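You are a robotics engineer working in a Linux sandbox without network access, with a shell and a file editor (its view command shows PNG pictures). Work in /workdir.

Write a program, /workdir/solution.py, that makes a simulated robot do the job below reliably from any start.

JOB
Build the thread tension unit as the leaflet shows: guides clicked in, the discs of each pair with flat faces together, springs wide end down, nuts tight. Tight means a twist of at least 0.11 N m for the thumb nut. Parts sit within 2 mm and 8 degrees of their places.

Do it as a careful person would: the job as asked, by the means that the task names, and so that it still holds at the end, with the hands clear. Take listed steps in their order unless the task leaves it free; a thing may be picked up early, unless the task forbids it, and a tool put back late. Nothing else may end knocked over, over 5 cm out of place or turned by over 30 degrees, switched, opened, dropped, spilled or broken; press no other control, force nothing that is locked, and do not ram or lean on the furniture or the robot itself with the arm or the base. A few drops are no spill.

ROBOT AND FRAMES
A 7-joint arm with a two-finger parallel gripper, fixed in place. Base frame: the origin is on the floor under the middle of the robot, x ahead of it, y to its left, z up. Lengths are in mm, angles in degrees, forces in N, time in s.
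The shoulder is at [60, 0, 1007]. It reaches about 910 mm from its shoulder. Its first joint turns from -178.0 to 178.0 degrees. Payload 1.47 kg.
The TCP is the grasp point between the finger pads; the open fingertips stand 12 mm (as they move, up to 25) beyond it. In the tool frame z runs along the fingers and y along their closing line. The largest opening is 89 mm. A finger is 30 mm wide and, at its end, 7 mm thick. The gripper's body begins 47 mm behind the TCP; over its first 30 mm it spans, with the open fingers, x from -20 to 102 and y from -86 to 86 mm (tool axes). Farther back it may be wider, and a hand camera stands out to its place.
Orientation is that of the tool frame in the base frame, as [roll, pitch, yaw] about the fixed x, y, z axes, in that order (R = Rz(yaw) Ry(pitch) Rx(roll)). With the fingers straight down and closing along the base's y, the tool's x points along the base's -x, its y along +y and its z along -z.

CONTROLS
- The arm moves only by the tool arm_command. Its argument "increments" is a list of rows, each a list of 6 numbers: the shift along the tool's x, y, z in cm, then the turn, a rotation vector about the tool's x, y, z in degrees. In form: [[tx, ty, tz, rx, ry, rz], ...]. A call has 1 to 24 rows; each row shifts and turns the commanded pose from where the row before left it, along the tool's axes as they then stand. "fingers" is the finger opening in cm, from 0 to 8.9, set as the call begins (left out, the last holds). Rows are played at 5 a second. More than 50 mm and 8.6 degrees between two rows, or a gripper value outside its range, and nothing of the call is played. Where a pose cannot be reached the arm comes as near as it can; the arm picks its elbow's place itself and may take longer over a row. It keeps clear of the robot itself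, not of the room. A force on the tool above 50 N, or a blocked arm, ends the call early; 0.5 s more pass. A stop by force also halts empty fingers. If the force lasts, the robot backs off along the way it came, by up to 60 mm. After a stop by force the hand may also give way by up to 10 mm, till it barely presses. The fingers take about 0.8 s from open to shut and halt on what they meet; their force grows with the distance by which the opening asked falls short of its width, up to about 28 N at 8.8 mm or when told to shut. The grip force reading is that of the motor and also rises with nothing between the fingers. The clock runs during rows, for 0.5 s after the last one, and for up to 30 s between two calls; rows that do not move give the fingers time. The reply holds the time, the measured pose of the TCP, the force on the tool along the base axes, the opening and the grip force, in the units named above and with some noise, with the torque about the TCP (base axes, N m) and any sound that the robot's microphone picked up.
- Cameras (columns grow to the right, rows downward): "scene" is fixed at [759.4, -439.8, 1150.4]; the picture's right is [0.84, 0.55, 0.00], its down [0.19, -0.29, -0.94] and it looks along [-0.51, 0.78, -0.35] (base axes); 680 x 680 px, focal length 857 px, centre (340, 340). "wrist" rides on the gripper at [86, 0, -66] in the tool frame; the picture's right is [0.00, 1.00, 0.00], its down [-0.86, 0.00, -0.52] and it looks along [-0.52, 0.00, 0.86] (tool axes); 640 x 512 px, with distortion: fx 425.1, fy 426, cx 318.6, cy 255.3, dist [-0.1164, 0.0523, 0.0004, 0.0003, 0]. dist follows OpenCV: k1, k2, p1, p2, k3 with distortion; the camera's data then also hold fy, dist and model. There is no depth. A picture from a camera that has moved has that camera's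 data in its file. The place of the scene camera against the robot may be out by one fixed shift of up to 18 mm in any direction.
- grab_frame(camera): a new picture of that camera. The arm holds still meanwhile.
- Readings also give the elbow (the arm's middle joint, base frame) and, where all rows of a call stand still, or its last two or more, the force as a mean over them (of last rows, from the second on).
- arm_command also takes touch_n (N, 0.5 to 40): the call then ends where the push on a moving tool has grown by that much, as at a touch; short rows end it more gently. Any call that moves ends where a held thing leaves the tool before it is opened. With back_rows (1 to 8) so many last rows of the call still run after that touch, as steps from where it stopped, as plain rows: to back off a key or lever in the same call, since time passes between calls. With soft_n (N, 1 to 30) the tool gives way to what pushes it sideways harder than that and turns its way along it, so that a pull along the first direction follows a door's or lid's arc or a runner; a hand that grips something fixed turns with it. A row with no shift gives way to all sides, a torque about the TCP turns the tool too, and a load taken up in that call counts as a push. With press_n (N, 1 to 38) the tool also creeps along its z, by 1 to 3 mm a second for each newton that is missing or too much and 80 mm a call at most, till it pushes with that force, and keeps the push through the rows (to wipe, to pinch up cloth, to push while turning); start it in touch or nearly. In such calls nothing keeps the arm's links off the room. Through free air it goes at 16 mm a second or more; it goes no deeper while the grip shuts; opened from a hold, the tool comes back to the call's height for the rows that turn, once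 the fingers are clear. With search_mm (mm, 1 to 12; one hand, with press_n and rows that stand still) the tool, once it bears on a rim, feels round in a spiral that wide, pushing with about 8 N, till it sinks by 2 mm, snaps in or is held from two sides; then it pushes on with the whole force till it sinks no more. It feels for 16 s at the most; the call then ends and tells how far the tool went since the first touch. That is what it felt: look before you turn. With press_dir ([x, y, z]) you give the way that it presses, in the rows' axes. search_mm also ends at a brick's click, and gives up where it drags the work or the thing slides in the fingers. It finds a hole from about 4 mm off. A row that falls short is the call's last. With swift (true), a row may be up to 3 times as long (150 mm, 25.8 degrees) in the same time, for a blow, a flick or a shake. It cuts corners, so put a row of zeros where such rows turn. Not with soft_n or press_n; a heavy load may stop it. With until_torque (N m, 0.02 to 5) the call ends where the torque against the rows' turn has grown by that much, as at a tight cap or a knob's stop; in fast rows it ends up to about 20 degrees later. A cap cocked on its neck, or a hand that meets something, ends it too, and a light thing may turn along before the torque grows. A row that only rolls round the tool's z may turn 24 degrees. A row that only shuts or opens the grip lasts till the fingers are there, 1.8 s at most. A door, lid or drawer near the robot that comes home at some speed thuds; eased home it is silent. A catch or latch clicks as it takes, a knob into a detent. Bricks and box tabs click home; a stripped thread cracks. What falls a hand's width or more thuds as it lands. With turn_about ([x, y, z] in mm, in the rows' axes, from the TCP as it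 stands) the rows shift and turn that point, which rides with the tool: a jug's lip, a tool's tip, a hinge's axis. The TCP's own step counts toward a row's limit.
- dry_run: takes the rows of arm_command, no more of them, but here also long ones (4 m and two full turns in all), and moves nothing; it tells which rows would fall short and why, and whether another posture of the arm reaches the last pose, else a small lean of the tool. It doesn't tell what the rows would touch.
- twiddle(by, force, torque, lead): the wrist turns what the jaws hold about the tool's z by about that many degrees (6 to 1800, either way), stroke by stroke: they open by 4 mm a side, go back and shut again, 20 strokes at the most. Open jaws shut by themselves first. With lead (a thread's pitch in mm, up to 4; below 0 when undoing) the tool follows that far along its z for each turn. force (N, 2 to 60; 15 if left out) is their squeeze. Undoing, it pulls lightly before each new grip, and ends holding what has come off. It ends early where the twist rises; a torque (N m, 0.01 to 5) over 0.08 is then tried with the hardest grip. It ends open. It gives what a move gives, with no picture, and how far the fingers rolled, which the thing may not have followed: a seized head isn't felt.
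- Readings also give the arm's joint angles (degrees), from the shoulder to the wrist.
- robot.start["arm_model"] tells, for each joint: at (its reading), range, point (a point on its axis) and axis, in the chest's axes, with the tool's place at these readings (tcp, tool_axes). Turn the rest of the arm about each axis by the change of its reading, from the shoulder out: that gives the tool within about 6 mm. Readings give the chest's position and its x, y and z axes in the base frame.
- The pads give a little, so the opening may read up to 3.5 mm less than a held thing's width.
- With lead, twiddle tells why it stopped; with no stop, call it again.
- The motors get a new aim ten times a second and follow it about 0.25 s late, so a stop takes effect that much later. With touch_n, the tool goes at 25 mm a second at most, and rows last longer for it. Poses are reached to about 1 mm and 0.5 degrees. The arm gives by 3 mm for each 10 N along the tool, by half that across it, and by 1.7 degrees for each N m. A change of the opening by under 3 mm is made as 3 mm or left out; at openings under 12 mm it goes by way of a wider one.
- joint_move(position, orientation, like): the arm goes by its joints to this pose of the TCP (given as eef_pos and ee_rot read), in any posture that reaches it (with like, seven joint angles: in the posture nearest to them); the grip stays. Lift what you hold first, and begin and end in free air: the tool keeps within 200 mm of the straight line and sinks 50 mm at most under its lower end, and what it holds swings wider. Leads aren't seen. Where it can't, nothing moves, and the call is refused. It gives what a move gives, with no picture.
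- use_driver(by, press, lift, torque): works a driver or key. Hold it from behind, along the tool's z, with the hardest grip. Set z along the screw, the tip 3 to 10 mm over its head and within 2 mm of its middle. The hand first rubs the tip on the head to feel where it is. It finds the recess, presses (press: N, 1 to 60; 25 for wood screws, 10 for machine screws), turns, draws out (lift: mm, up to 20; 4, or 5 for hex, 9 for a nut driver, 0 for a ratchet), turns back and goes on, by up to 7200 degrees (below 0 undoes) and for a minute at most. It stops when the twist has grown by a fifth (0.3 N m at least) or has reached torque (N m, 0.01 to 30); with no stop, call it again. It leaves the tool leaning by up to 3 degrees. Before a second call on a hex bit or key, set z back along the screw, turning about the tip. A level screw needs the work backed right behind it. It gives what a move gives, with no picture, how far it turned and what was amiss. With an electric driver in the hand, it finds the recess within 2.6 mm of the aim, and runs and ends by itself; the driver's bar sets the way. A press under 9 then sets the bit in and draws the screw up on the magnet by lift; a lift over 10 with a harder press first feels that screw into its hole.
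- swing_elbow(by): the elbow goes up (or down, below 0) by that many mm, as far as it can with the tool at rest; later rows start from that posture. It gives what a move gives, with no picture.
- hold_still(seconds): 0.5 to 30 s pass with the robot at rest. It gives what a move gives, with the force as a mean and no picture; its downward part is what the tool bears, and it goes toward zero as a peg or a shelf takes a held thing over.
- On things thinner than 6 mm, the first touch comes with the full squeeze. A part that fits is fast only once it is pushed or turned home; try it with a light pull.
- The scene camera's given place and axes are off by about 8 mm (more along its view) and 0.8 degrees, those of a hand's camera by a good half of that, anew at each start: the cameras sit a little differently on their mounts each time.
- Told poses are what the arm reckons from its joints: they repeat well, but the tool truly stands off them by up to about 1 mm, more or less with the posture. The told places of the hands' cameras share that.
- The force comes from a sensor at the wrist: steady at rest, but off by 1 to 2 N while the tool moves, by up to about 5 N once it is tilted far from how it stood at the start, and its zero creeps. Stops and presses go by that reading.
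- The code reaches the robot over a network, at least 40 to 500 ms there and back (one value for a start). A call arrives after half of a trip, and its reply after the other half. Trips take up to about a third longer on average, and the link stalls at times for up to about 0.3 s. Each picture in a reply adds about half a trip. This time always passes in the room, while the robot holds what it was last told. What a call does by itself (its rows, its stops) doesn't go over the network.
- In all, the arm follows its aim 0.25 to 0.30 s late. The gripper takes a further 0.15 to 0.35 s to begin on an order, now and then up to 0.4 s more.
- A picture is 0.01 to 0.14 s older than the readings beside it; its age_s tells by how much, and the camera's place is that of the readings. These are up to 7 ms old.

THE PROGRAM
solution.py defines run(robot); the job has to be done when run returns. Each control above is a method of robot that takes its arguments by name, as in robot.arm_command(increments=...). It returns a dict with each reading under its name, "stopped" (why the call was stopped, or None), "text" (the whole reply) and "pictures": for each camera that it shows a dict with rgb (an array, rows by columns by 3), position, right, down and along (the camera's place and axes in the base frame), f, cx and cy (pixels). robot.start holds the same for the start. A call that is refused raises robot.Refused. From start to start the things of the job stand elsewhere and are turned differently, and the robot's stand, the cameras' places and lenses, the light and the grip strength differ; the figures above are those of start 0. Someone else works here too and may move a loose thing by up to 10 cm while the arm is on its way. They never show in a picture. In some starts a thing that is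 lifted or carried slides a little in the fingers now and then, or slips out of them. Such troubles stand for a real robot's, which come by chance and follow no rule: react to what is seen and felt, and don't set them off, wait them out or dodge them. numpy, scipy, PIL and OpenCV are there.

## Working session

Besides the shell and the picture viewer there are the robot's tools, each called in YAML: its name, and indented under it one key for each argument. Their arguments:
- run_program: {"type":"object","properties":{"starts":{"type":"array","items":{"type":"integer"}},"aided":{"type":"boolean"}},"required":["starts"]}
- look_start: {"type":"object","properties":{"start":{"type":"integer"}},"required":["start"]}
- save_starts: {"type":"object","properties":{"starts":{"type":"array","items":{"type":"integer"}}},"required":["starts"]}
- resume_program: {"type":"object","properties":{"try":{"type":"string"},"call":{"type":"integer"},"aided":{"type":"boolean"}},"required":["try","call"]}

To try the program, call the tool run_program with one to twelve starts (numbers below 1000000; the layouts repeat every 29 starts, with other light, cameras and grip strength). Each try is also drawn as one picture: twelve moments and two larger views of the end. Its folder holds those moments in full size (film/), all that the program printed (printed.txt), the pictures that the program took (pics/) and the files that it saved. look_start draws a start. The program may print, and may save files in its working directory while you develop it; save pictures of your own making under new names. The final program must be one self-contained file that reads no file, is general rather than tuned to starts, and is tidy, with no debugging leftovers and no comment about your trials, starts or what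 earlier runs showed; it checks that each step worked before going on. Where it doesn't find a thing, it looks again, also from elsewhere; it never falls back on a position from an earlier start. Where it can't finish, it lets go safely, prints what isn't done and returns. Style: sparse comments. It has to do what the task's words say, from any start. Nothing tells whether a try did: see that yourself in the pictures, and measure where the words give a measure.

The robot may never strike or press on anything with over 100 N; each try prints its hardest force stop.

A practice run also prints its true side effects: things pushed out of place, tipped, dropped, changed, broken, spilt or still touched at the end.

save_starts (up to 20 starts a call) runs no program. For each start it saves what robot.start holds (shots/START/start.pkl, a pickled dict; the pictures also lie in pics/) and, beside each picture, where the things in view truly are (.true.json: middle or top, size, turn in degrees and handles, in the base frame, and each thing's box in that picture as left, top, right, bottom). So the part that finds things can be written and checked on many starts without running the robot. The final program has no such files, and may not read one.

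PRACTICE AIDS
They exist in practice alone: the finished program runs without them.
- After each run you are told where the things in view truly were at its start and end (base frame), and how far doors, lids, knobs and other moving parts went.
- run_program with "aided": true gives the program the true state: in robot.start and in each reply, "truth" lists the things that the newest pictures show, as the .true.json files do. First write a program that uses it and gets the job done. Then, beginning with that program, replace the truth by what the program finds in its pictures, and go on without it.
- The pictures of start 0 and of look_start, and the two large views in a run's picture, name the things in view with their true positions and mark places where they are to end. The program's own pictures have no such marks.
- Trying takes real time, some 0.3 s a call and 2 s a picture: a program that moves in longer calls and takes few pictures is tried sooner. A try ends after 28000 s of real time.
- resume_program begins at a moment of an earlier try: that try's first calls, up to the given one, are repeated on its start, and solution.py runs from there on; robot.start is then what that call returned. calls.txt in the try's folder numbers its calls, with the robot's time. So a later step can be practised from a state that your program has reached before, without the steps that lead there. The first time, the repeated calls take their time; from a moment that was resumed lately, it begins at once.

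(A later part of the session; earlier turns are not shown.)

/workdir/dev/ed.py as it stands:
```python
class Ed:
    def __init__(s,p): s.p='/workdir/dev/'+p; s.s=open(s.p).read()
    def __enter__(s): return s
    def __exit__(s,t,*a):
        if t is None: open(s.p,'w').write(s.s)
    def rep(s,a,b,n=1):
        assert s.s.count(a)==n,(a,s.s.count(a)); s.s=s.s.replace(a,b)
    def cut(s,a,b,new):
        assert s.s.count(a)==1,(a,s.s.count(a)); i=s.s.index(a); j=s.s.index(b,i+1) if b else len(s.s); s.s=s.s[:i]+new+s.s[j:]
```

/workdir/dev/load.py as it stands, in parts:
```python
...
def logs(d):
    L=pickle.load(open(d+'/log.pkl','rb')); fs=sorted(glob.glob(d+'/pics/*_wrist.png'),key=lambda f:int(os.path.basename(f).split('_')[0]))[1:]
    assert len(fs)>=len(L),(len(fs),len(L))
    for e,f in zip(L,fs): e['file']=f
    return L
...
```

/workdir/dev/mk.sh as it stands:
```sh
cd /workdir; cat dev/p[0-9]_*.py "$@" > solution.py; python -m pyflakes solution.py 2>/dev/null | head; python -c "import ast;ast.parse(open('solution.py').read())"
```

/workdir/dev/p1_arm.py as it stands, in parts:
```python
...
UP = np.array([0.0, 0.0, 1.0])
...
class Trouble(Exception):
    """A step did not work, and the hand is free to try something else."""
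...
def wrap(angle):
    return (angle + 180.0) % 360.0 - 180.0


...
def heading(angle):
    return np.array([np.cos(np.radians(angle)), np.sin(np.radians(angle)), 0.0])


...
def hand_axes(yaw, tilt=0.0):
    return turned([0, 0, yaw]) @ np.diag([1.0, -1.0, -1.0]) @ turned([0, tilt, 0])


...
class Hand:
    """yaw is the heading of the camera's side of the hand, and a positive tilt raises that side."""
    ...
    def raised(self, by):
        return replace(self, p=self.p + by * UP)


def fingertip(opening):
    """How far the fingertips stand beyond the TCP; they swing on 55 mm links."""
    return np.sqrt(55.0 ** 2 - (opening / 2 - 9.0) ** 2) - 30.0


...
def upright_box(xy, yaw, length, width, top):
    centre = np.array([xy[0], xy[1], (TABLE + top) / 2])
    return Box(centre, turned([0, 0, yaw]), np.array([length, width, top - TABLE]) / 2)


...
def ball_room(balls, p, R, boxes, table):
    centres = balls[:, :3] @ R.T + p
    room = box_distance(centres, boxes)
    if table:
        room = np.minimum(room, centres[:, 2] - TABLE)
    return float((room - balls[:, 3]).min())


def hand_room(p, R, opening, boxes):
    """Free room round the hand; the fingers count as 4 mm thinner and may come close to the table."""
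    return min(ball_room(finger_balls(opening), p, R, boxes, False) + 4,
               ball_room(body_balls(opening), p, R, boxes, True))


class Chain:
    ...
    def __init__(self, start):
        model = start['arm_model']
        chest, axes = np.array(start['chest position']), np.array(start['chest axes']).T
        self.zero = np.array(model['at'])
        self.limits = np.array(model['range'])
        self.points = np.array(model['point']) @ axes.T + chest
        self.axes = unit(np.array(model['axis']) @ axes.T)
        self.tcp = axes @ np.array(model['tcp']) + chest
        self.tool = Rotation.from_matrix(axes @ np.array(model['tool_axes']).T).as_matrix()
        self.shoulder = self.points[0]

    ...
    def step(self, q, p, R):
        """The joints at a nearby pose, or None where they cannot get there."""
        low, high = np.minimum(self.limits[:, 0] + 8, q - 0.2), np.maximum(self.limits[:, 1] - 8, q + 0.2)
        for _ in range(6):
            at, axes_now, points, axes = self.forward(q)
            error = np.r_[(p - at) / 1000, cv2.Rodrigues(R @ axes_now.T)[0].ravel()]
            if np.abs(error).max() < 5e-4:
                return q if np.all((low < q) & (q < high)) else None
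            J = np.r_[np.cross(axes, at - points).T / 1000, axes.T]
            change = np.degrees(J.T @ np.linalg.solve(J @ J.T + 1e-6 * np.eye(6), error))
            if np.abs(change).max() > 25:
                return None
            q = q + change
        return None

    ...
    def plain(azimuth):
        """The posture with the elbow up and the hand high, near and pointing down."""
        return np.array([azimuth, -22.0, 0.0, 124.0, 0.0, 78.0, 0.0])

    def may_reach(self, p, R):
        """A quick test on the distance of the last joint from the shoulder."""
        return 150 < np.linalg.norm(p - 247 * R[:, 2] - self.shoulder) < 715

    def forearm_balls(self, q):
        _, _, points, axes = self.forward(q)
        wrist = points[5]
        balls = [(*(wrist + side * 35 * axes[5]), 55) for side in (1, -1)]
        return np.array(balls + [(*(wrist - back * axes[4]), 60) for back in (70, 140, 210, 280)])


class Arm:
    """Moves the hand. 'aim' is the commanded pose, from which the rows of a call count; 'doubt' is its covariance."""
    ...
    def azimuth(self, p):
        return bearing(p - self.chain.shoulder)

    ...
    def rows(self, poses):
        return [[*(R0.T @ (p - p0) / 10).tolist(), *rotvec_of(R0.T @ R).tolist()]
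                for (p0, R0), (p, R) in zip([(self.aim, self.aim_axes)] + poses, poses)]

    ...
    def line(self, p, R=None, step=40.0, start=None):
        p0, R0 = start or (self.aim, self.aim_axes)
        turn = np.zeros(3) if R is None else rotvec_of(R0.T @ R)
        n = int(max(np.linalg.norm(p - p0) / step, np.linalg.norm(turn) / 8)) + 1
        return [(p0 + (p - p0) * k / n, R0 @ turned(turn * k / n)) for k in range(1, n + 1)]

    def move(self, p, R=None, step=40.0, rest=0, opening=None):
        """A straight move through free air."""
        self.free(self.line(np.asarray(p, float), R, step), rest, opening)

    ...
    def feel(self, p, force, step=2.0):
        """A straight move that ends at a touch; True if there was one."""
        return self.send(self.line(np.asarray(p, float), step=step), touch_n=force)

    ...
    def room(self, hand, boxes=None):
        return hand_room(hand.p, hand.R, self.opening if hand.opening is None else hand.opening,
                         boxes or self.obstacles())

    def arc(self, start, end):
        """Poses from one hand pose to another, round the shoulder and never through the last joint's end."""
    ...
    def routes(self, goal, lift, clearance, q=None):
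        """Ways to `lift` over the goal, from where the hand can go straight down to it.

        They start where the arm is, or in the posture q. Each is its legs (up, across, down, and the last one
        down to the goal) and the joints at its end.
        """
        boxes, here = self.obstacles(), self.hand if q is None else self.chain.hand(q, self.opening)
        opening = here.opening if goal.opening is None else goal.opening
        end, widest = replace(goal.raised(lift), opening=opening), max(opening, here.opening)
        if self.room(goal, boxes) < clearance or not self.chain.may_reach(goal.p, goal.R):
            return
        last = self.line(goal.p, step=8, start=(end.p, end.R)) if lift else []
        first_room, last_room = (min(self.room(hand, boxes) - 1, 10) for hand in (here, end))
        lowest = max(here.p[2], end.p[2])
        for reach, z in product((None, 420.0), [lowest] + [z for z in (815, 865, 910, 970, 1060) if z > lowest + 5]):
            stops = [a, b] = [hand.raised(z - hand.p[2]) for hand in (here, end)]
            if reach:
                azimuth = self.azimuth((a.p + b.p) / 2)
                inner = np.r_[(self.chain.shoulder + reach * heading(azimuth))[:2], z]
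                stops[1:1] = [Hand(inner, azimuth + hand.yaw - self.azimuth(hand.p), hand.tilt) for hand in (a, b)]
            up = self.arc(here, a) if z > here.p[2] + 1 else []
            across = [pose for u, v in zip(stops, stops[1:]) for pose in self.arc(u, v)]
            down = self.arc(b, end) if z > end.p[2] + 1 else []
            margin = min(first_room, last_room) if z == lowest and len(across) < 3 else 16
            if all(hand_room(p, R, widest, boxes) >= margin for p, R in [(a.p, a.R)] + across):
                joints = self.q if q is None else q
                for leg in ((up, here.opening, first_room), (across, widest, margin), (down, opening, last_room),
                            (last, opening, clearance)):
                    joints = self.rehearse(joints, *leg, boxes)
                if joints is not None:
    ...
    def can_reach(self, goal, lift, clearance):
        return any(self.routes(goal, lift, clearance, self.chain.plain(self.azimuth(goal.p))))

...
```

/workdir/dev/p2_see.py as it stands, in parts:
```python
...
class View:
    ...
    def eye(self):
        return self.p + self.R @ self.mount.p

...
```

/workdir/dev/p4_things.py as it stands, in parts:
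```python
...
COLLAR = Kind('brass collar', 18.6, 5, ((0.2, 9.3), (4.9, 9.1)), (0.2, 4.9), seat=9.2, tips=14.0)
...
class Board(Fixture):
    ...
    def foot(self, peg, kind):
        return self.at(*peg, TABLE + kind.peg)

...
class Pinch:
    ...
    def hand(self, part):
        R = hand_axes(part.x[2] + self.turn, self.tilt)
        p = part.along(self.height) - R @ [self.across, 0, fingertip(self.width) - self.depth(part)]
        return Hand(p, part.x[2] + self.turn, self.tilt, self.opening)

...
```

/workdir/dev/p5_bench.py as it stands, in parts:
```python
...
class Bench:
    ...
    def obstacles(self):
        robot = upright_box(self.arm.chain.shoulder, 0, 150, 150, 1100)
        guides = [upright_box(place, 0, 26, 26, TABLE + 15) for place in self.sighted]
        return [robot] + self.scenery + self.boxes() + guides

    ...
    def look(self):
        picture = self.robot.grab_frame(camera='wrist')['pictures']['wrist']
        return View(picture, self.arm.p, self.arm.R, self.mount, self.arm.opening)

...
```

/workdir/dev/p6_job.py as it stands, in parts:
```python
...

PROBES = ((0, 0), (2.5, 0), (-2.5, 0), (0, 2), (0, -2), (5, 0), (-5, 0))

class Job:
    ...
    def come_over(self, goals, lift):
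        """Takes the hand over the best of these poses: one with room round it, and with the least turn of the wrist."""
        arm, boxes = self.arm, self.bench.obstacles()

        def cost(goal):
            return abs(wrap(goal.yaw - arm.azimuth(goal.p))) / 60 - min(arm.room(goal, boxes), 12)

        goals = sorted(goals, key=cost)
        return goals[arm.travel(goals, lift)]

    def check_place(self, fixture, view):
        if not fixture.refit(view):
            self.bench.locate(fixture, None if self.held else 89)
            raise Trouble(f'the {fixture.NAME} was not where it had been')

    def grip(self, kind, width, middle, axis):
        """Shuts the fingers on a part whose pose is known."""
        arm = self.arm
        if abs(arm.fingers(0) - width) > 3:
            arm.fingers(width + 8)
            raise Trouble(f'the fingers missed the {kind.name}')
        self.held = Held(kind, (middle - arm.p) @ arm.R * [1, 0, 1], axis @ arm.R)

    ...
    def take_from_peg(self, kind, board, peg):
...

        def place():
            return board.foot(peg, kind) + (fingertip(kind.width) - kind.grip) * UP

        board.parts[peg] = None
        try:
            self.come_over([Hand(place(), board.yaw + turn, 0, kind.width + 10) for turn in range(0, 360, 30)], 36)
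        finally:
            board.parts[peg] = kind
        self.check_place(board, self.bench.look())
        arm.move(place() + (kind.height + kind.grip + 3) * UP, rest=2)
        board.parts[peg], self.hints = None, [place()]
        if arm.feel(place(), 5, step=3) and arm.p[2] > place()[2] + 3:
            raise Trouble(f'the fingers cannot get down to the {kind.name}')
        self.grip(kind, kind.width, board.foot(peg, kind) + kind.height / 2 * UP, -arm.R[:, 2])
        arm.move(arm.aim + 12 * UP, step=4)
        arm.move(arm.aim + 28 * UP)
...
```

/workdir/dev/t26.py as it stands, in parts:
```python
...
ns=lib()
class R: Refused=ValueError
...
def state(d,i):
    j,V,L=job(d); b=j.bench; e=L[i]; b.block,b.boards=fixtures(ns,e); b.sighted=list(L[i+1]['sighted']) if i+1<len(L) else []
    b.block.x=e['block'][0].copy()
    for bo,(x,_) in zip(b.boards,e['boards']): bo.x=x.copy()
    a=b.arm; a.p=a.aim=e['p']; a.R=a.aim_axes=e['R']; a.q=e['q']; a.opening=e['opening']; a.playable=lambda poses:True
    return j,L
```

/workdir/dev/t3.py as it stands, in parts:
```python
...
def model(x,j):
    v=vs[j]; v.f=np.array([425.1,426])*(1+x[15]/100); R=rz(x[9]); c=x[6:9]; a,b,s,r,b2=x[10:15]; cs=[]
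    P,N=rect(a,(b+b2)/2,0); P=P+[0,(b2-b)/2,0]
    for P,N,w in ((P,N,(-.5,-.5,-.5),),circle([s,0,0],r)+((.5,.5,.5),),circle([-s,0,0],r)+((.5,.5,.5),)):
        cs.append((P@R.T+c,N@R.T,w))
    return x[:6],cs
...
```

```bash
cd /workdir; python dev/an.py 030 | grep -v "fit recognise\|NOTE lay_out" | cut -c1-220; echo; grep -n "== fit" runs/030_start71/trace.txt | tail -3; awk '/== fit \[.brass collar., 1/{f=1} f' runs/030_start71/trace.txt | cut -c1-200 | head -70
```

```text
##### 030_start67
  guide -1 75 | pic16 survey
##### 030_start68
  guide -1 78 | pic16 TROUBLE travel there is no clear way for the arm
##### 030_start70
  guide 1 43 | pic13 TROUBLE travel there is no clear way for the arm
  guide -1 94 | pic18 TROUBLE travel there is no clear way for the arm
  guide -1 94 | pic21 fit take_loose [274.17 361.32 309.97 0.] 0.33 153
  guide -1 94 | pic21 TROUBLE take_loose the guide is no longer where it was
##### 030_start71
  guide 1 43 | pic13 TROUBLE travel there is no clear way for the arm
  guide -1 99 | pic18 TROUBLE travel there is no clear way for the arm
  brass collar -1 304 | pic43 TROUBLE travel there is no clear way for the arm
  brass collar -1 304 | pic43 TROUBLE travel there is no clear way for the arm
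  brass collar -1 304 | pic43 TROUBLE travel there is no clear way for the arm
##### 030_start72
  guide -1 77 | pic16 TROUBLE travel there is no clear way for the arm
  felt washer 1 129 | pic21 REFUSED joint_move it found no way there; nothing moved
##### 030_start74
  guide 1 43 | pic14 TROUBLE travel there is no clear way for the arm

164:== fit ['upper disc', -1] call 261
177:== fit ['brass collar', 1] call 280
195:== fit ['brass collar', -1] call 304
== fit ['brass collar', 1] call 280
#284 pic41 take_from_peg<fetch [387.3 287.5 815.4] [41. -0.] w 28.7 t 421 q [22. -6.  4.]
   fit refit [367.1  322.89 251.23   0.09] 0.82 270
  #286 arm {'touch_n': 5} [386.8, 287.1, 778.5] F [-0.2, 0.1, -0.3] w 28.7  
   held brass collar [-0.03 -0.   15.01] 0.4 17.1
#293 pic42 line_up<set_on_post [422.   26.  860.9] [-14.   0.] w 17.1 t 432 q [ 5.  1. 17.]
   fit refit [392.28  33.52 345.98  -0.02] 0.86 138
   fit measure [0.18 0.39] 0.97 37
  #295 arm {'touch_n': 5.5} [422.8, 26.0, 831.3] F [0.0, -0.1, -0.5] w 17.1  
   lowered [422.28  26.03 837.49] 6.2
  #296 arm {'touch_n': 6} [422.9, 26.3, 826.3] F [-0.3, 0.0, 0.2] w 17.1 TOUCH 
  #297 arm {} [422.9, 26.2, 826.3] F [-0.14, 0.02, -0.2] w 17.1  
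  #298 arm {'touch_n': 6} [422.9, 26.3, 826.2] F [-0.1, 0.1, 0.4] w 17.1 TOUCH 
  #299 arm {} [422.9, 26.2, 826.2] F [-0.09, -0.12, -0.05] w 17.1  
  #300 arm {'touch_n': 6} [423.0, 26.3, 826.2] F [0.0, 0.0, -0.5] w 17.1 TOUCH 
  #301 arm {} [423.0, 26.3, 826.2] F [0.07, -0.15, -0.37] w 17.1  
#304 pic43 see_home<finish [422.2  26.1 865.1] [-14.   0.] w 27.6 t 448 q [ 4.  1. 17.]
   fit sits [-0.02 -0.19 -0.15] 0.74 69
== fit ['brass collar', -1] call 304
  TROUBLE travel there is no clear way for the arm
  #305 arm {} [422.3, 26.1, 865.0] F [0.14, -0.28, -0.27] w 27.6  
  TROUBLE travel there is no clear way for the arm
  #307 arm {} [422.4, 25.9, 895.1] F [0.17, -0.01, -0.47] w 27.6  
  TROUBLE travel there is no clear way for the arm
  #309 arm {} [423.0, 26.1, 925.3] F [0.09, 0.13, -0.31] w 27.6  
  TROUBLE travel there is no clear way for the arm
  #310 arm {} [423.0, 26.1, 925.3] F [0.09, 0.1, -0.3] w 27.6  
  TROUBLE travel there is no clear way for the arm
  #311 arm {} [423.0, 26.1, 925.3] F [0.06, 0.14, -0.29] w 27.6  
  TROUBLE travel there is no clear way for the arm
  #312 arm {} [423.0, 26.1, 925.3] F [0.08, 0.13, -0.31] w 27.6  
  TROUBLE travel there is no clear way for the arm
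  #313 arm {} [423.0, 26.1, 925.3] F [0.11, 0.14, -0.33] w 27.6  
  TROUBLE travel there is no clear way for the arm
  #314 arm {} [423.0, 26.1, 925.3] F [0.11, 0.13, -0.4] w 27.6  
  TROUBLE travel there is no clear way for the arm
  #315 arm {} [423.0, 26.1, 925.3] F [0.16, 0.15, -0.37] w 27.6  
  TROUBLE travel there is no clear way for the arm
  #316 arm {} [423.0, 26.1, 925.3] F [0.16, 0.11, -0.39] w 27.6  
  TROUBLE travel there is no clear way for the arm
  #317 arm {} [423.0, 26.1, 925.3] F [0.16, 0.16, -0.4] w 27.6  
  TROUBLE travel there is no clear way for the arm
  #318 arm {} [423.0, 26.1, 925.3] F [0.18, 0.13, -0.4] w 27.6  
  TROUBLE fit there is no clear way for the arm
  #319 arm {} [423.0, 26.1, 925.3] F [0.19, 0.13, -0.41] w 27.6  
```

```bash
cd /workdir && cat dev/t26.py dev/load.py; grep -n "take_from_peg<" runs/030_start71/trace.txt; ls runs/030_start71 | head; tail -25 runs/030_start71/calls.txt | cut -c1-200
```

```text
import sys,time; sys.path.insert(0,'dev')
from load import *
ns=lib()
class R: Refused=ValueError
def job(d):
    L=logs(d); s=int(d.split('start')[1])%29; r=R(); r.start=pickle.load(open(f'shots/{s}/start.pkl','rb')); j=ns['Job'](r); b=j.bench
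    b.mount=ns['Mount'](*L[-1]['mount']); V=[lview(ns,e,b.mount) for e in L[:3]]; b.azimuth=b.arm.azimuth(V[1].p)
    b.block=b.map_out(V); return j,V,L
if __name__=='__main__':
  for d in ['runs/017_start13','runs/017_start9','runs/017_start15']:
    j,V,L=job(d); b=j.bench
    for bo in b.boards: print(d,bo.x,[bo.read(v) for v in V],bo.x)
    C=b.candidates(ns['GUIDE'],V,b.mat.centre,480,.15); print(C)
    t=time.time(); P=b.free_places(); print(len(P),P[:3],time.time()-t)
    part=ns['Loose'](ns['GUIDE'],740,np.array([*C[0][:2],30,0.]))
    t=time.time(); W=ns['pinches'](part,20); print(len(W),W[2:4],time.time()-t)
    t=time.time(); print([b.arm.can_reach(w.hand(part),30,5) for w in W[:6]],time.time()-t)
    print(b.arm.chain.hand(b.arm.chain.plain(20),None))
def state(d,i):
    j,V,L=job(d); b=j.bench; e=L[i]; b.block,b.boards=fixtures(ns,e); b.sighted=list(L[i+1]['sighted']) if i+1<len(L) else []
    b.block.x=e['block'][0].copy()
    for bo,(x,_) in zip(b.boards,e['boards']): bo.x=x.copy()
    a=b.arm; a.p=a.aim=e['p']; a.R=a.aim_axes=e['R']; a.q=e['q']; a.opening=e['opening']; a.playable=lambda poses:True
    return j,L
import glob,pickle,os,sys,numpy as np,cv2
np.set_printoptions(precision=2,suppress=True,linewidth=170)
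def lib(*parts):
    ns={'__name__':'__main__'}
    for p in parts or sorted(glob.glob('/workdir/dev/p[0-9]_*.py')): exec(compile(open(p).read(),p,'exec'),ns)
    return ns
def logs(d):
    L=pickle.load(open(d+'/log.pkl','rb')); fs=sorted(glob.glob(d+'/pics/*_wrist.png'),key=lambda f:int(os.path.basename(f).split('_')[0]))[1:]
    assert len(fs)>=len(L),(len(fs),len(L))
    for e,f in zip(L,fs): e['file']=f
    return L
def pic(e):
    p=dict(e['pic']); p['rgb']=cv2.imread(e['file'])[...,::-1].copy(); return p
def view(ns,e,mount=None):
    p=pic(e)
    if mount is None: mount=ns['Mount'](e['R'].T@(p['position']-e['p']),e['R'].T@ns['camera_axes'](p))
    v=ns['View'](p,e['p'],e['R'],mount,e['opening']); return v
def old(ns,f,mount=None):
    d=pickle.load(open(f,'rb')); p=d['pic']; r=d['r']
    P=np.array(r['eef_pos']); R=ns['Rotation'].from_euler('xyz',r['ee_rot'],degrees=True).as_matrix()
    if mount is None: mount=ns['Mount'](R.T@(p['position']-P),R.T@ns['camera_axes'](p))
    return ns['View'](p,P,R,mount,r['gripper_width'])
def things(e):
    T=e['truth']; return T if isinstance(T,list) else (T or {}).get('things',[])
def draw(v,sets,s=2,box=None,g=0.75):
    im=((np.clip(v.rgb[...,::-1],0,255)/255)**g*255).astype(np.uint8); im=cv2.resize(im,None,fx=s,fy=s,interpolation=cv2.INTER_CUBIC)
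    for P in sets:
        for u in v.project(P): cv2.circle(im,tuple((((u+.5)*s-.5)*16).astype(int)),14,(255,0,255),-1,cv2.LINE_AA,4)
    if box is not None:
        x,y,w,h=[int(k*s) for k in box]; im=cv2.copyMakeBorder(im,h,h,w,w,0)[y+h:y+2*h,x+w:x+2*w]
    return im
def sheet(ims,cols,out='/workdir/dev/m1.png'):
    ims=list(ims)+[np.zeros_like(ims[0])]*(-len(ims)%cols)
    cv2.imwrite(out,np.concatenate([np.concatenate(ims[i:i+cols],1) for i in range(0,len(ims),cols)],0))
def lview(ns,e,mount=None):
    return ns['View'](pic(e),e['p'],e['R'],mount or ns['Mount'](*e['mount']),e['opening'])
def rundir(k): return glob.glob(f'/workdir/runs/{k}*')[0]
def fixtures(ns,e):
    K={k.name:k for k in ns['STACK']}
    bl=ns['Block'](e['block'][0][:2],e['block'][0][2]); bl.guides=set(e['block'][1]); bl.stacks={k:[K[q] for q in s] for k,s in e['block'][2].items()}
    bs=[]
    for x,parts in e['boards']:
        b=ns['Board'](x[:2],x[2]); b.parts={k:K.get(q) for k,q in parts.items()}; bs.append(b)
    return bl,bs
93:#158 pic23 take_from_peg<fetch [405.4 338.9 814.4] [41.  0.] w 28.0 t 243 q [ 27. -12.  13.]
106:#178 pic26 take_from_peg<fetch [ 293.8 -149.1  814.7] [-102.    0.] w 27.3 t 274 q [ 3.  2. 69.]
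119:#197 pic29 take_from_peg<fetch [330.9 307.1 812.8] [41.  0.] w 39.9 t 302 q [27. -3. 10.]
137:#223 pic32 take_from_peg<fetch [335.  -78.4 814. ] [-12.  -0.] w 38.8 t 336 q [-6. -3. -2.]
150:#244 pic35 take_from_peg<fetch [364.9 410.8 814.9] [11.  0.] w 38.8 t 366 q [ 26. -14.  52.]
165:#265 pic38 take_from_peg<fetch [ 368.5 -182.6  815.6] [-42.   0.] w 38.8 t 395 q [-10.  -2.  13.]
178:#284 pic41 take_from_peg<fetch [387.3 287.5 815.4] [41. -0.] w 28.7 t 421 q [22. -6.  4.]
calls.txt
film
film.png
log.pkl
pics
printed.txt
solution.py
trace.txt
297 439.9 s arm_command
298 441.0 s arm_command
299 442.3 s arm_command
300 443.5 s arm_command
301 444.8 s arm_command
302 446.7 s arm_command
303 448.0 s arm_command
304 448.1 s grab_frame
305 452.2 s arm_command
306 453.8 s arm_command
307 457.8 s arm_command
308 459.5 s arm_command
309 462.9 s arm_command
310 466.3 s arm_command
311 469.7 s arm_command
312 473.2 s arm_command
313 476.9 s arm_command
314 480.6 s arm_command
315 484.6 s arm_command
316 488.4 s arm_command
317 492.3 s arm_command
318 496.1 s arm_command
319 497.4 s arm_command
320 497.5 s dry_run
321 499.2 s arm_command
```

```bash
cd /workdir && cat > dev/t50.py <<'EOF'
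import sys; sys.path.insert(0,'dev')
from t26 import *
globals().update({k:v for k,v in ns.items() if k not in ('R','__name__')})
j,L=state('runs/030_start71',43); b=j.bench; a=b.arm
print(a.chain.limits, a.q)
bo=[bo for bo in b.boards if COLLAR in bo.parts.values()][0]; peg=[p for p,k in bo.parts.items() if k is COLLAR][0]
bo.parts[peg]=None
p=bo.foot(peg,COLLAR)+(fingertip(18.6)-7.5)*UP; print(p, np.hypot(*(p-a.chain.shoulder)[:2]))
for t in range(0,360,30):
    g=Hand(p,bo.yaw+t,0,28.6)
    print(t, round(wrap(g.yaw-a.azimuth(p))), round(a.room(g),1), round(a.room(g.raised(36)),1), a.chain.may_reach(g.p,g.R), round(np.linalg.norm(g.p-247*g.R[:,2]-a.chain.shoulder)), any(a.routes(g,36,5)), a.can_reach(g,36,5))
# follow the joints
g=Hand(p,a.azimuth(p),0,28.6)
q=a.q
for P,Rm in a.arc(a.hand,g.raised(865-p[2]))+a.line(g.p,step=8,start=(g.raised(865-p[2]).p,g.R)):
    q2=a.chain.step(q,P,Rm)
    print(P,q2, None if q2 is None else ball_room(a.chain.forearm_balls(q2),0,np.eye(3),b.obstacles(),True), hand_room(P,Rm,28.6,b.obstacles()))
    if q2 is None: break
    q=q2
EOF
python dev/t50.py
```

```text
[[-175.  175.]
 [-116.  118.]
 [-175.  175.]
 [  -3.  181.]
 [-175.  175.]
 [ -95.  178.]
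 [-175.  175.]] [ -0.3 -11.6   4.5 147.6   1.1  43.6  17.1]
[277.91 -96.47 779.09] 238.22366555812752
0 131 6.3 27.9 True 239 False False
30 161 6.3 27.1 True 239 False False
60 -169 6.3 27.1 True 239 False False
90 -139 6.3 27.9 True 239 False False
120 -109 6.3 27.1 True 239 False False
150 -79 6.3 27.1 True 239 False False
180 -49 6.3 27.9 True 239 False False
210 -19 6.3 27.1 True 239 False False
240 11 6.3 27.1 True 239 False False
270 41 6.3 27.9 True 239 False False
300 71 6.3 27.1 True 239 False False
330 101 6.3 27.1 True 239 False False
[398.06  -8.73 865.08] [ -2.86 -16.63   1.42 152.35   0.49  44.06  13.99] 82.48634054009202 30.636774158248905
[370.82 -38.6  865.06] [ -5.62 -22.02  -1.52 156.86  -0.86  44.99  11.44] 65.9225368909162 60.44180464776459
[341.21 -63.27 865.04] [ -8.71 -27.95  -4.25 161.23  -2.77  46.59   9.32] 40.513781870387334 75.19667115467125
[309.99 -82.58 865.02] [-12.21 -34.59  -6.7  165.43  -5.05  49.04   7.47] 16.165763589022603 74.46402744257713
[277.91 -96.47 865.  ] [-16.14 -42.12  -8.86 169.46  -7.48  52.57   5.75] -2.7811409808022773 75.8217494837692
[277.91 -96.47 857.19] [-16.2  -40.95  -9.03 170.27  -7.65  50.59   5.75] -7.876401467006019 68.08713654209855
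[277.91 -96.47 849.38] [-16.24 -39.62  -9.2  171.02  -7.83  48.51   5.76] -12.641314807867175 60.37193417255701
[277.91 -96.47 841.57] [-16.29 -38.17  -9.38 171.72  -8.    46.36   5.77] -17.002931661137744 52.68467058337788
[277.91 -96.47 833.76] [-16.32 -36.58  -9.55 172.37  -8.17  44.14   5.78] -20.8181261682221 45.039653625808576
[277.91 -96.47 825.95] [-16.35 -34.87  -9.72 172.96  -8.33  41.84   5.79] -23.89425409524158 37.462756018436
[277.91 -96.47 818.14] None None 30.00562586867988
```

```bash
cd /workdir && ls shots | tr '\n' ' '; ls shots/13 shots/13/pics; python - <<'EOF'
import json,glob,numpy as np,pickle
for s in sorted(int(x.split('/')[-1]) for x in glob.glob('shots/*') if x.split('/')[-1].isdigit()):
    T=[]
    for f in glob.glob(f'shots/{s}/**/*.true.json',recursive=True):
        d=json.load(open(f)); T+= d if isinstance(d,list) else d.get('things',[])
    st=pickle.load(open(f'shots/{s}/start.pkl','rb'))
    R=sorted((round(float(np.hypot(t['middle'][0]-60,t['middle'][1]))),t['name'],[round(v) for v in t['middle'][:2]]) for t in T if 'middle' in t and t['name'] not in('tension unit leaflet','peg board'))
    print(s, st['chest position'], R[:1], R[-1:])
EOF
grep -n "take_from_peg<" runs/020_start13/trace.txt
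```

```text
0 1 10 11 12 13 14 15 16 17 18 19 2 20 21 22 23 24 25 26 27 28 29 3 30 31 32 33 34 35 36 37 38 39 4 5 6 7 8 9 shots/13:
pics
start.pkl

shots/13/pics:
000_scene.json
000_scene.png
000_scene.true.json
000_wrist.json
000_wrist.png
000_wrist.true.json
0 [0.2, -0.0, 1006.8] [] []
1 [-0.1, 0.1, 1007.0] [] []
2 [0.2, -0.1, 1006.8] [] []
3 [-0.0, -0.0, 1006.9] [] []
4 [0.2, -0.1, 1007.1] [] []
5 [-0.0, -0.1, 1006.9] [] []
6 [0.1, 0.1, 1007.2] [] []
7 [0.1, -0.0, 1006.9] [] []
8 [-0.1, 0.2, 1006.9] [] []
9 [-0.0, -0.1, 1007.0] [] []
10 [0.1, 0.1, 1007.0] [] []
11 [-0.0, -0.1, 1006.9] [] []
12 [-0.2, -0.1, 1007.0] [] []
13 [0.1, 0.0, 1006.9] [] []
14 [-0.1, 0.1, 1007.1] [] []
15 [-0.1, -0.0, 1006.8] [] []
16 [0.0, -0.1, 1007.1] [] []
17 [0.1, -0.1, 1007.0] [] []
18 [-0.2, -0.0, 1007.0] [] []
19 [0.2, -0.0, 1007.1] [] []
20 [0.0, -0.1, 1007.1] [] []
21 [0.1, 0.1, 1006.9] [] []
22 [-0.1, 0.1, 1007.1] [] []
23 [-0.0, 0.0, 1006.8] [] []
24 [-0.0, -0.1, 1006.9] [] []
25 [-0.0, -0.1, 1007.1] [] []
26 [-0.0, -0.0, 1007.1] [] []
27 [0.2, -0.1, 1007.1] [] []
28 [0.2, 0.0, 1007.0] [] []
29 [0.1, 0.1, 1007.1] [] []
30 [0.1, 0.1, 1007.1] [] []
31 [0.0, -0.0, 1006.8] [] []
32 [-0.1, -0.0, 1006.9] [] []
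33 [-0.1, -0.2, 1006.8] [] []
34 [0.1, 0.2, 1006.9] [] []
35 [-0.1, 0.0, 1007.0] [] []
36 [-0.2, 0.0, 1006.9] [] []
37 [-0.2, 0.1, 1006.9] [] []
38 [0.1, 0.1, 1006.9] [] []
39 [0.0, 0.1, 1007.2] [] []
130:#262 pic34 take_from_peg<fetch [403.9 338.1 814.6] [41.  0.] w 27.9 t 323 q [14. -6.  7.]
143:#280 pic37 take_from_peg<fetch [ 293.6 -148.7  814.9] [18. -0.] w 27.3 t 350 q [-42. -28. -30.]
161:#304 pic40 take_from_peg<fetch [329.9 306.1 813.5] [41.  0.] w 39.7 t 380 q [ 8. -1.  8.]
179:#328 pic43 take_from_peg<fetch [334.9 -77.9 813.6] [-12.   0.] w 38.9 t 410 q [-22. -13.   6.]
192:#349 pic46 take_from_peg<fetch [364.6 410.5 813.6] [11. -0.] w 38.9 t 441 q [14. -8. 47.]
205:#370 pic49 take_from_peg<fetch [ 368.2 -182.5  813.6] [-42.   0.] w 38.4 t 469 q [-27.  -4.  14.]
218:#389 pic52 take_from_peg<fetch [386.8 287.  814. ] [41.  0.] w 28.3 t 494 q [ 9. -2.  2.]
236:#416 pic55 take_from_peg<fetch [276.8 -96.1 815.1] [138.   0.] w 27.5 t 533 q [ -66.  -61. -119.]
249:#435 pic58 take_from_peg<fetch [312.  253.8 814.8] [41.  0.] w 30.4 t 560 q [-11.  -2.   6.]
262:#454 pic61 take_from_peg<fetch [ 310.7 -200.9  815.3] [-42.   0.] w 28.8 t 586 q [-51. -23.  21.]
275:#472 pic64 take_from_peg<fetch [421.5 390.5 814.3] [41. -0.] w 28.8 t 611 q [-10.   6.   2.]
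288:#490 pic67 take_from_peg<fetch [ 327.5 -254.3  814.8] [-42.  -0.] w 27.3 t 635 q [-60.  -8.   5.]
301:#509 pic70 take_from_peg<fetch [347.3 358.3 817. ] [41.  0.] w 34.0 t 660 q [-13.   4.   7.]
318:#535 pic73 take_from_peg<fetch [ 350.4 -131.1  818. ] [-12.  -0.] w 34.4 t 841 q [-18.  -7.  -7.]
```

```bash
cd /workdir && cat > dev/t51.py <<'EOF'
import sys,glob; sys.path.insert(0,'dev')
from t26 import *
globals().update({k:v for k,v in ns.items() if k not in ('R','__name__')})
from multiprocessing import Pool
runs={}
for d in sorted(glob.glob('runs/020_*')+glob.glob('runs/02[349]_*')+glob.glob('runs/030_*')): runs[int(d.split('start')[1])%29]=d
def one(k):
    d=runs[k]; L=logs(d); i=next(i for i,e in enumerate(L) if e['name'].startswith('take_from_peg'))
    j,L=state(d,i); b=j.bench; a=b.arm; b.sighted=[]; out=[]; rs=[]
    for bo in b.boards:
        for peg,kind in list(bo.parts.items()):
            if not kind: continue
            bo.parts[peg]=None
            p=bo.foot(peg,kind)+(fingertip(kind.width)-kind.grip)*UP; r=np.hypot(*(p-a.chain.shoulder)[:2]); rs.append(r)
            n=sum(a.can_reach(Hand(p,bo.yaw+t,0,kind.width+10),36,5) for t in range(0,360,30))
            if n<6: out.append((kind.name,round(r),n))
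            bo.parts[peg]=kind
    return k,d[5:],round(min(rs)),round(max(rs)),round(np.hypot(*(b.block.middle-a.chain.shoulder)[:2])),out
with Pool(8) as P:
    for r in P.imap(one,sorted(runs)): print(*r,flush=True)
EOF
nproc; time OMP_NUM_THREADS=1 python dev/t51.py
```

```text
2
0 029_start58 372 563 357 []
1 029_start59 423 601 381 []
2 029_start60 371 591 461 []
3 029_start61 377 564 401 []
4 029_start62 380 637 452 []
5 023_start34 404 589 467 []
6 023_start35 389 607 416 []
7 029_start65 334 633 502 []
8 029_start66 422 527 376 []
9 030_start67 301 522 318 []
10 030_start68 469 693 499 [('stop washer', 693, 0), ('felt washer', 666, 0)]
11 023_start40 416 593 409 []
12 030_start70 390 619 512 []
13 030_start71 238 533 335 [('brass collar', 238, 0)]
14 030_start72 381 591 464 []
15 023_start44 438 638 584 []
16 030_start74 527 683 560 [('stop washer', 683, 0)]
17 023_start46 409 561 455 []
18 024_start47 375 524 436 []
19 024_start48 353 607 412 []
20 024_start49 438 603 497 []
21 024_start50 351 480 406 []
22 024_start51 335 549 362 []
23 024_start52 369 555 393 [('upper disc', 460, 5)]
24 029_start53 526 648 463 [('stop washer', 648, 0)]
25 020_start25 350 542 423 []
26 024_start55 425 598 403 []
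27 024_start56 448 582 460 []
28 024_start57 467 689 537 [('stop washer', 689, 0), ('felt washer', 670, 0), ('brass collar', 654, 0)]
real	1m10.548s
user	2m18.284s
sys	0m1.011s
```

```bash
cd /workdir && cat > dev/x_near.py <<'EOF'


def run(robot):
    arm = Arm(robot, lambda: [])
    print('plain', arm.chain.hand(arm.chain.plain(0), None))
    for reach in (260, 238, 220, 200, 180):
        for rel, tilt in ((0, 0), (90, 0), (180, 0), (0, -12), (0, 12)):
            p = np.r_[(arm.chain.shoulder + reach * heading(-24))[:2], 779]
            g = Hand(p, -24 + rel * 0.93, tilt)
            poses = arm.arc(arm.hand, g.raised(86)) + arm.line(g.p, step=30, start=(g.raised(86).p, g.R))
            poses = poses[::-(-(-len(poses) // 24))][::-1]
            r = robot.dry_run(increments=arm.rows(poses))
            print(reach, rel, tilt, len(poses), r['text'][:230].replace('\n', ' | '))
EOF
sh dev/mk.sh dev/x_near.py
```

```text
(no output)
```

resume_program:
  try: "030_start71"
  call: 304

```text
start 71: the program ran to its end; ended at 452 s after 25 calls; force stops 0; side effects: none; picture: runs/031_start71/film.png
truly, at the start (base frame, mm): tension block middle [393.0, 32.0, 780.0], turned -14.0 degrees; felt washer middle [405.0, 340.0, 763.0], turned 71.0 degrees; tension disc middle [330.0, 307.0, 760.0], turned 71.0 degrees; tension disc middle [366.0, 412.0, 763.0], turned 71.0 degrees; brass collar middle [387.0, 288.0, 763.0], turned 71.0 degrees; cone spring middle [312.0, 255.0, 768.0], turned 71.0 degrees; stop washer middle [423.0, 392.0, 763.0], turned 71.0 degrees; felt washer middle [295.0, -149.0, 763.0], turned 108.0 degrees; tension disc middle [335.0, -78.0, 760.0], turned 108.0 degrees; tension disc middle [369.0, -183.0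, 763.0], turned 108.0 degrees; brass collar middle [278.0, -96.0, 763.0], turned 108.0 degrees; cone spring middle [311.0, -201.0, 768.0], turned 108.0 degrees; stop washer middle [328.0, -254.0, 763.0], turned 108.0 degrees; thumb nut middle [348.0, 360.0, 768.0], turned 71.0 degrees; thread guide middle [515.0, 104.0, 747.0], turned 51.0 degrees; thumb nut middle [352.0, -131.0, 768.0], turned 108.0 degrees
truly, at the end (base frame, mm): tension block middle [393.0, 32.0, 780.0], turned -14.0 degrees; tension disc middle [423.0, 26.0, 780.0], turned 31.0 degrees; tension disc middle [423.0, 26.0, 785.0], turned 61.0 degrees; brass collar middle [423.0, 26.0, 787.0], turned 9.0 degrees; cone spring middle [312.0, 255.0, 768.0], turned 71.0 degrees; stop washer middle [423.0, 392.0, 763.0], turned 71.0 degrees; tension disc middle [363.0, 41.0, 780.0], turned 122.0 degrees; tension disc middle [363.0, 41.0, 785.0], turned 153.0 degrees; brass collar middle [278.0, -96.0, 763.0], turned 108.0 degrees; stop washer middle [328.0, -254.0, 763.0], turned 108.0 degrees; thumb nut middle [348.0, 360.0, 768.0], turned 71.0 degrees; thread guide middle [459.0, 17.0, 781.0], turned 119.0 degrees; thumb nut middle [352.0, -131.0, 768.0], turned 108.0 degrees; thread guide middle [327.0, 50.0, 781.0], turned 45.0 degrees; tension unit leaflet middle [619.0, 54.0, 885.0], turned -89.0 degrees; peg board middle [332.0, -166.0, 754.0], turned -72.0 degrees
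plain Hand(p=array([ 4.25928452e+02, -1.20299416e-01,  1.05610022e+03]), yaw=-0.0035891861931829504, tilt=-0.0037754488880197986, opening=None)
260 0 0 8 every row is in reach
260 90 0 13 every row is in reach
260 180 0 23 every row is in reach
260 0 -12 8 every row is in reach
260 0 12 8 every row is in reach
238 0 0 8 every row is in reach
238 90 0 13 every row is in reach
238 180 0 23 every row is in reach
238 0 -12 8 every row is in reach
238 0 12 8 every row is in reach
220 0 0 9 every row is in reach
220 90 0 13 every row is in reach
220 180 0 23 every row is in reach
220 0 -12 9 every row is in reach
220 0 12 9 would fall short: row 9 (row 9: joint 4 at its end (1 is at the shoulder); short by 29.0 mm and 0.0 degrees; another posture of the arm reaches the last pose)
200 0 0 9 every row is in reach
200 90 0 13 every row is in reach
200 180 0 23 every row is in reach
200 0 -12 9 every row is in reach
200 0 12 9 would fall short: row 7, 8, 9 (row 7: joint 2, 4 at its end (1 is at the shoulder); short by 11.0 mm and 0.0 degrees; another posture of the arm reaches the last pose)
180 0 0 9 every row is in reach
180 90 0 13 every row is in reach
180 180 0 23 would fall short: row 23 (row 23: the arm would meet the robot's body; short by 10.0 mm and 0.0 degrees; another posture of the arm reaches the last pose)
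180 0 -12 9 every row is in reach
180 0 12 9 would fall short: row 6, 7, 8, 9 (row 6: joint 2, 4 at its end (1 is at the shoulder); short by 5.0 mm and 0.0 degrees; another posture of the arm reaches the last pose)
```

```bash
cd /workdir && python - <<'EOF'
import sys; sys.path.insert(0,'dev')
from ed import Ed
with Ed('p1_arm.py') as e:
    e.rep("""        low, high = np.minimum(self.limits[:, 0] + 8, q - 0.2), np.maximum(self.limits[:, 1] - 8, q + 0.2)
""","""        low, high = np.minimum(self.limits[:, 0], q - 0.2), np.maximum(self.limits[:, 1], q + 0.2)
""")
    e.rep("""        self.limits = np.array(model['range'])
""","""        self.limits = np.array(model['range']) + np.outer([8, 8, 8, 1.5, 8, 8, 8], [1, -1])
""")
    e.rep("""        for reach, z in product((None, 420.0), [lowest] + [z for z in (815, 865, 910, 970, 1060) if z > lowest + 5]):
""","""        heights = [lowest] + [z for z in (815, 865, 910, 970, 1060) if z > lowest + 5]
        heights += [z for z in (910, 865) if end.p[2] < z < here.p[2] - 5]
        for reach, z in product((None, 420.0), heights):
""")
    e.rep("""            up = self.arc(here, a) if z > here.p[2] + 1 else []
""","""            up = self.arc(here, a) if abs(z - here.p[2]) > 1 else []
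""")
    e.rep("Each is its legs (up, across, down, and the last one\n        down to the goal)", "Each is its legs (to a height, across, down, and the\n        last one down to the goal)")
with Ed('p5_bench.py') as e:
    e.rep("robot = upright_box(self.arm.chain.shoulder, 0, 150, 150, 1100)","column = upright_box(self.arm.chain.shoulder, 0, 150, 150, 950)")
    e.rep("return [robot] + self.scenery","return [column] + self.scenery")
EOF
cat > dev/t52.py <<'EOF'
import sys; sys.path.insert(0,'dev')
from t26 import *
globals().update({k:v for k,v in ns.items() if k not in ('R','__name__')})
j,L=state('runs/030_start71',43); b=j.bench; a=b.arm; b.boards=[]; b.leaflet=[]
for reach in (260,238,220,200,180,160,700,715,730):
    p=np.r_[(a.chain.shoulder+reach*heading(-24))[:2],779]
    rs=[next(a.routes(Hand(p,-24+t,0,28),36,5,a.chain.plain(-24)),None) for t in (0,90,160)]
    print(reach,[r and np.round(r[1]) for r in rs], a.chain.may_reach(p,hand_axes(0)))
EOF
python dev/t52.py; OMP_NUM_THREADS=1 python dev/t51.py | grep -v "\[\]"; grep -B3 -A6 REFUSED runs/030_start72/trace.txt runs/029_start53/trace.txt | cut -c1-190; grep -l REFUSED runs/0[23]*/trace.txt; grep -c joint_move runs/029*/trace.txt runs/030*/trace.txt
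```

```text
260 [array([-24., -16.,   0., 171.,  -0.,  25.,   0.]), array([ -6., -17., -23., 171., -15.,  26., -80.]), array([  11.,  -20.,  -43.,  170.,  -30.,   28., -140.])] True
238 [array([-24., -22.,   0., 175.,  -0.,  26.,   0.]), array([ -7., -23., -24., 175., -20.,  28., -77.]), array([   9.,  -27.,  -45.,  174.,  -37.,   31., -136.])] True
220 [array([-24., -27.,   0., 179.,  -0.,  28.,   0.]), array([ -8., -28., -24., 178., -23.,  30., -76.]), array([   7.,  -32.,  -46.,  177.,  -42.,   35., -133.])] True
200 [None, None, None] True
180 [None, None, None] True
160 [None, None, None] True
700 [None, None, None] True
715 [None, None, None] False
730 [None, None, None] False
runs/030_start72/trace.txt-   fit refit [456.3  110.82 283.11   0.32] 0.85 436
runs/030_start72/trace.txt-  #136 arm {'touch_n': 5} [479.4, 144.2, 778.8] F [0.3, -0.3, 0.1] w 28.1  
runs/030_start72/trace.txt-   held felt washer [-0.12 -0.   15.08] -0.0 17.6
runs/030_start72/trace.txt:  REFUSED joint_move it found no way there; nothing moved
runs/030_start72/trace.txt-  #143 joint_move [-56.  17.  87. 123. -18.  83.  21.]
runs/030_start72/trace.txt-  #144 joint_move [-33.  -2.  58. 123.  -9.  81.  11.]
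runs/030_start72/trace.txt-  #145 joint_move [ 18. -22.   1. 124.   0.  78.   0.]
runs/030_start72/trace.txt-#148 pic22 line_up<set_on_post [ 483.  -122.6  861.4] [-53.  -0.] w 17.6 t 213 q [-13.   1.  35.]
runs/030_start72/trace.txt-   fit refit [ 500.5  -147.81  127.19    0.1 ] 0.88 147
runs/030_start72/trace.txt-   fit measure [-0.04  1.63] 0.61 38
--
runs/029_start53/trace.txt-   fit take_loose [523.2  -86.95 113.59   0.  ] 0.86 153
runs/029_start53/trace.txt-  #53 arm {'touch_n': 4} [514.8, -67.7, 768.9] F [0.1, -0.3, -0.3] w 25.6  
runs/029_start53/trace.txt-   held guide [-3.4  -0.   30.15] -39.9 14.0
runs/029_start53/trace.txt:  REFUSED joint_move it found no way there; nothing moved
runs/029_start53/trace.txt:  REFUSED joint_move it found no way there; nothing moved
runs/029_start53/trace.txt:  REFUSED joint_move it found no way there; nothing moved
runs/029_start53/trace.txt-#61 pic15 line_up<set_in_hole [492.7 141.5 838.9] [ 15. -40.] w 14.0 t 89 q [122.  34. -22.]
runs/029_start53/trace.txt-   fit refit [515.7   84.28 130.22   0.47] 0.95 133
runs/029_start53/trace.txt-   fit measure [0.46 1.49] 0.84 95
runs/029_start53/trace.txt-  #65 arm {'touch_n': 4} [492.6, 142.0, 808.8] F [-0.6, -0.3, -0.3] w 14.0 TOUCH 
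runs/029_start53/trace.txt-  #67 arm {'touch_n': 4} [492.9, 141.6, 806.2] F [-0.1, -0.1, -0.2] w 14.0  
runs/029_start53/trace.txt-   lowered [492.98 141.88 809.02] 2.8
runs/020_start25/trace.txt
runs/021_start17/trace.txt
runs/021_start18/trace.txt
runs/022_start19/trace.txt
runs/023_start32/trace.txt
runs/023_start34/trace.txt
runs/023_start35/trace.txt
runs/023_start44/trace.txt
runs/024_start47/trace.txt
runs/024_start52/trace.txt
runs/027_start19/trace.txt
runs/027_start20/trace.txt
runs/029_start53/trace.txt
runs/029_start59/trace.txt
runs/029_start60/trace.txt
runs/029_start61/trace.txt
runs/029_start62/trace.txt
runs/029_start66/trace.txt
runs/030_start72/trace.txt
runs/029_start53/trace.txt:6
runs/029_start58/trace.txt:1
runs/029_start59/trace.txt:6
runs/029_start60/trace.txt:5
runs/029_start61/trace.txt:12
runs/029_start62/trace.txt:6
runs/029_start65/trace.txt:2
runs/029_start66/trace.txt:5
runs/030_start67/trace.txt:5
runs/030_start68/trace.txt:3
runs/030_start70/trace.txt:1
runs/030_start71/trace.txt:4
runs/030_start72/trace.txt:7
runs/030_start74/trace.txt:1
```

```bash
cd /workdir && python - <<'EOF'
import sys; sys.path.insert(0,'dev')
from ed import Ed
with Ed('p6_job.py') as e:
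    e.rep("""            return abs(wrap(goal.yaw - arm.azimuth(goal.p))) / 60 - min(arm.room(goal, boxes), 12)
""","""            return abs(wrap(goal.yaw - arm.azimuth(goal.p))) / 60 + abs(goal.tilt) - min(arm.room(goal, boxes), 12)
""")
    e.rep("""        def place():
            return board.foot(peg, kind) + (fingertip(kind.width) - kind.grip) * UP

        board.parts[peg] = None
        try:
            self.come_over([Hand(place(), board.yaw + turn, 0, kind.width + 10) for turn in range(0, 360, 30)], 36)
        finally:
            board.parts[peg] = kind
        self.check_place(board, self.bench.look())
        arm.move(place() + (kind.height + kind.grip + 3) * UP, rest=2)
        board.parts[peg], self.hints = None, [place()]
        if arm.feel(place(), 5, step=3) and arm.p[2] > place()[2] + 3:
            raise Trouble(f'the fingers cannot get down to the {kind.name}')
        self.grip(kind, kind.width, board.foot(peg, kind) + kind.height / 2 * UP, -arm.R[:, 2])
""","""        def hand(yaw, tilt):
            R = hand_axes(yaw, tilt)
            tips = board.foot(peg, kind) + (15 * abs(R[2, 0]) - kind.grip) * UP
            return Hand(tips - fingertip(kind.width) * R[:, 2], yaw, tilt, kind.width + 10)

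        board.parts[peg] = None
        try:
            way = self.come_over([hand(board.yaw + turn, tilt) for turn in range(0, 360, 30) for tilt in LEANS], 36)
        finally:
            board.parts[peg] = kind
        self.check_place(board, self.bench.look())
        place = hand(way.yaw, way.tilt).p
        arm.move(place + (kind.height + kind.grip + 3) * UP, rest=2)
        board.parts[peg], self.hints = None, [place]
        if arm.feel(place, 5, step=3) and arm.p[2] > place[2] + 3:
            raise Trouble(f'the fingers cannot get down to the {kind.name}')
        self.grip(kind, kind.width, board.foot(peg, kind) + kind.height / 2 * UP, UP)
""")
    e.rep("PROBES = (","LEANS = (0, 10, -10)\nPROBES = (")
    e.rep('"""Takes the hand over the best of these poses: one with room round it, and with the least turn of the wrist."""','"""Takes the hand over the best of these poses: upright, with room round it and little turn of the wrist."""')
EOF
echo 'LEANS = (10, -10)' > dev/x_lean.py; sh dev/mk.sh dev/dbg.py dev/x_lean.py; python dev/lint.py
```

```text
unused globals ['_time']
unused methods/attrs []
unknown attrs ['LENGTH', 'NAME', 'TOP', 'WIDTH']
long lines [1714, 1715, 1717, 1720, 1722, 1727, 1728, 1729, 1730, 1732, 1753]
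```

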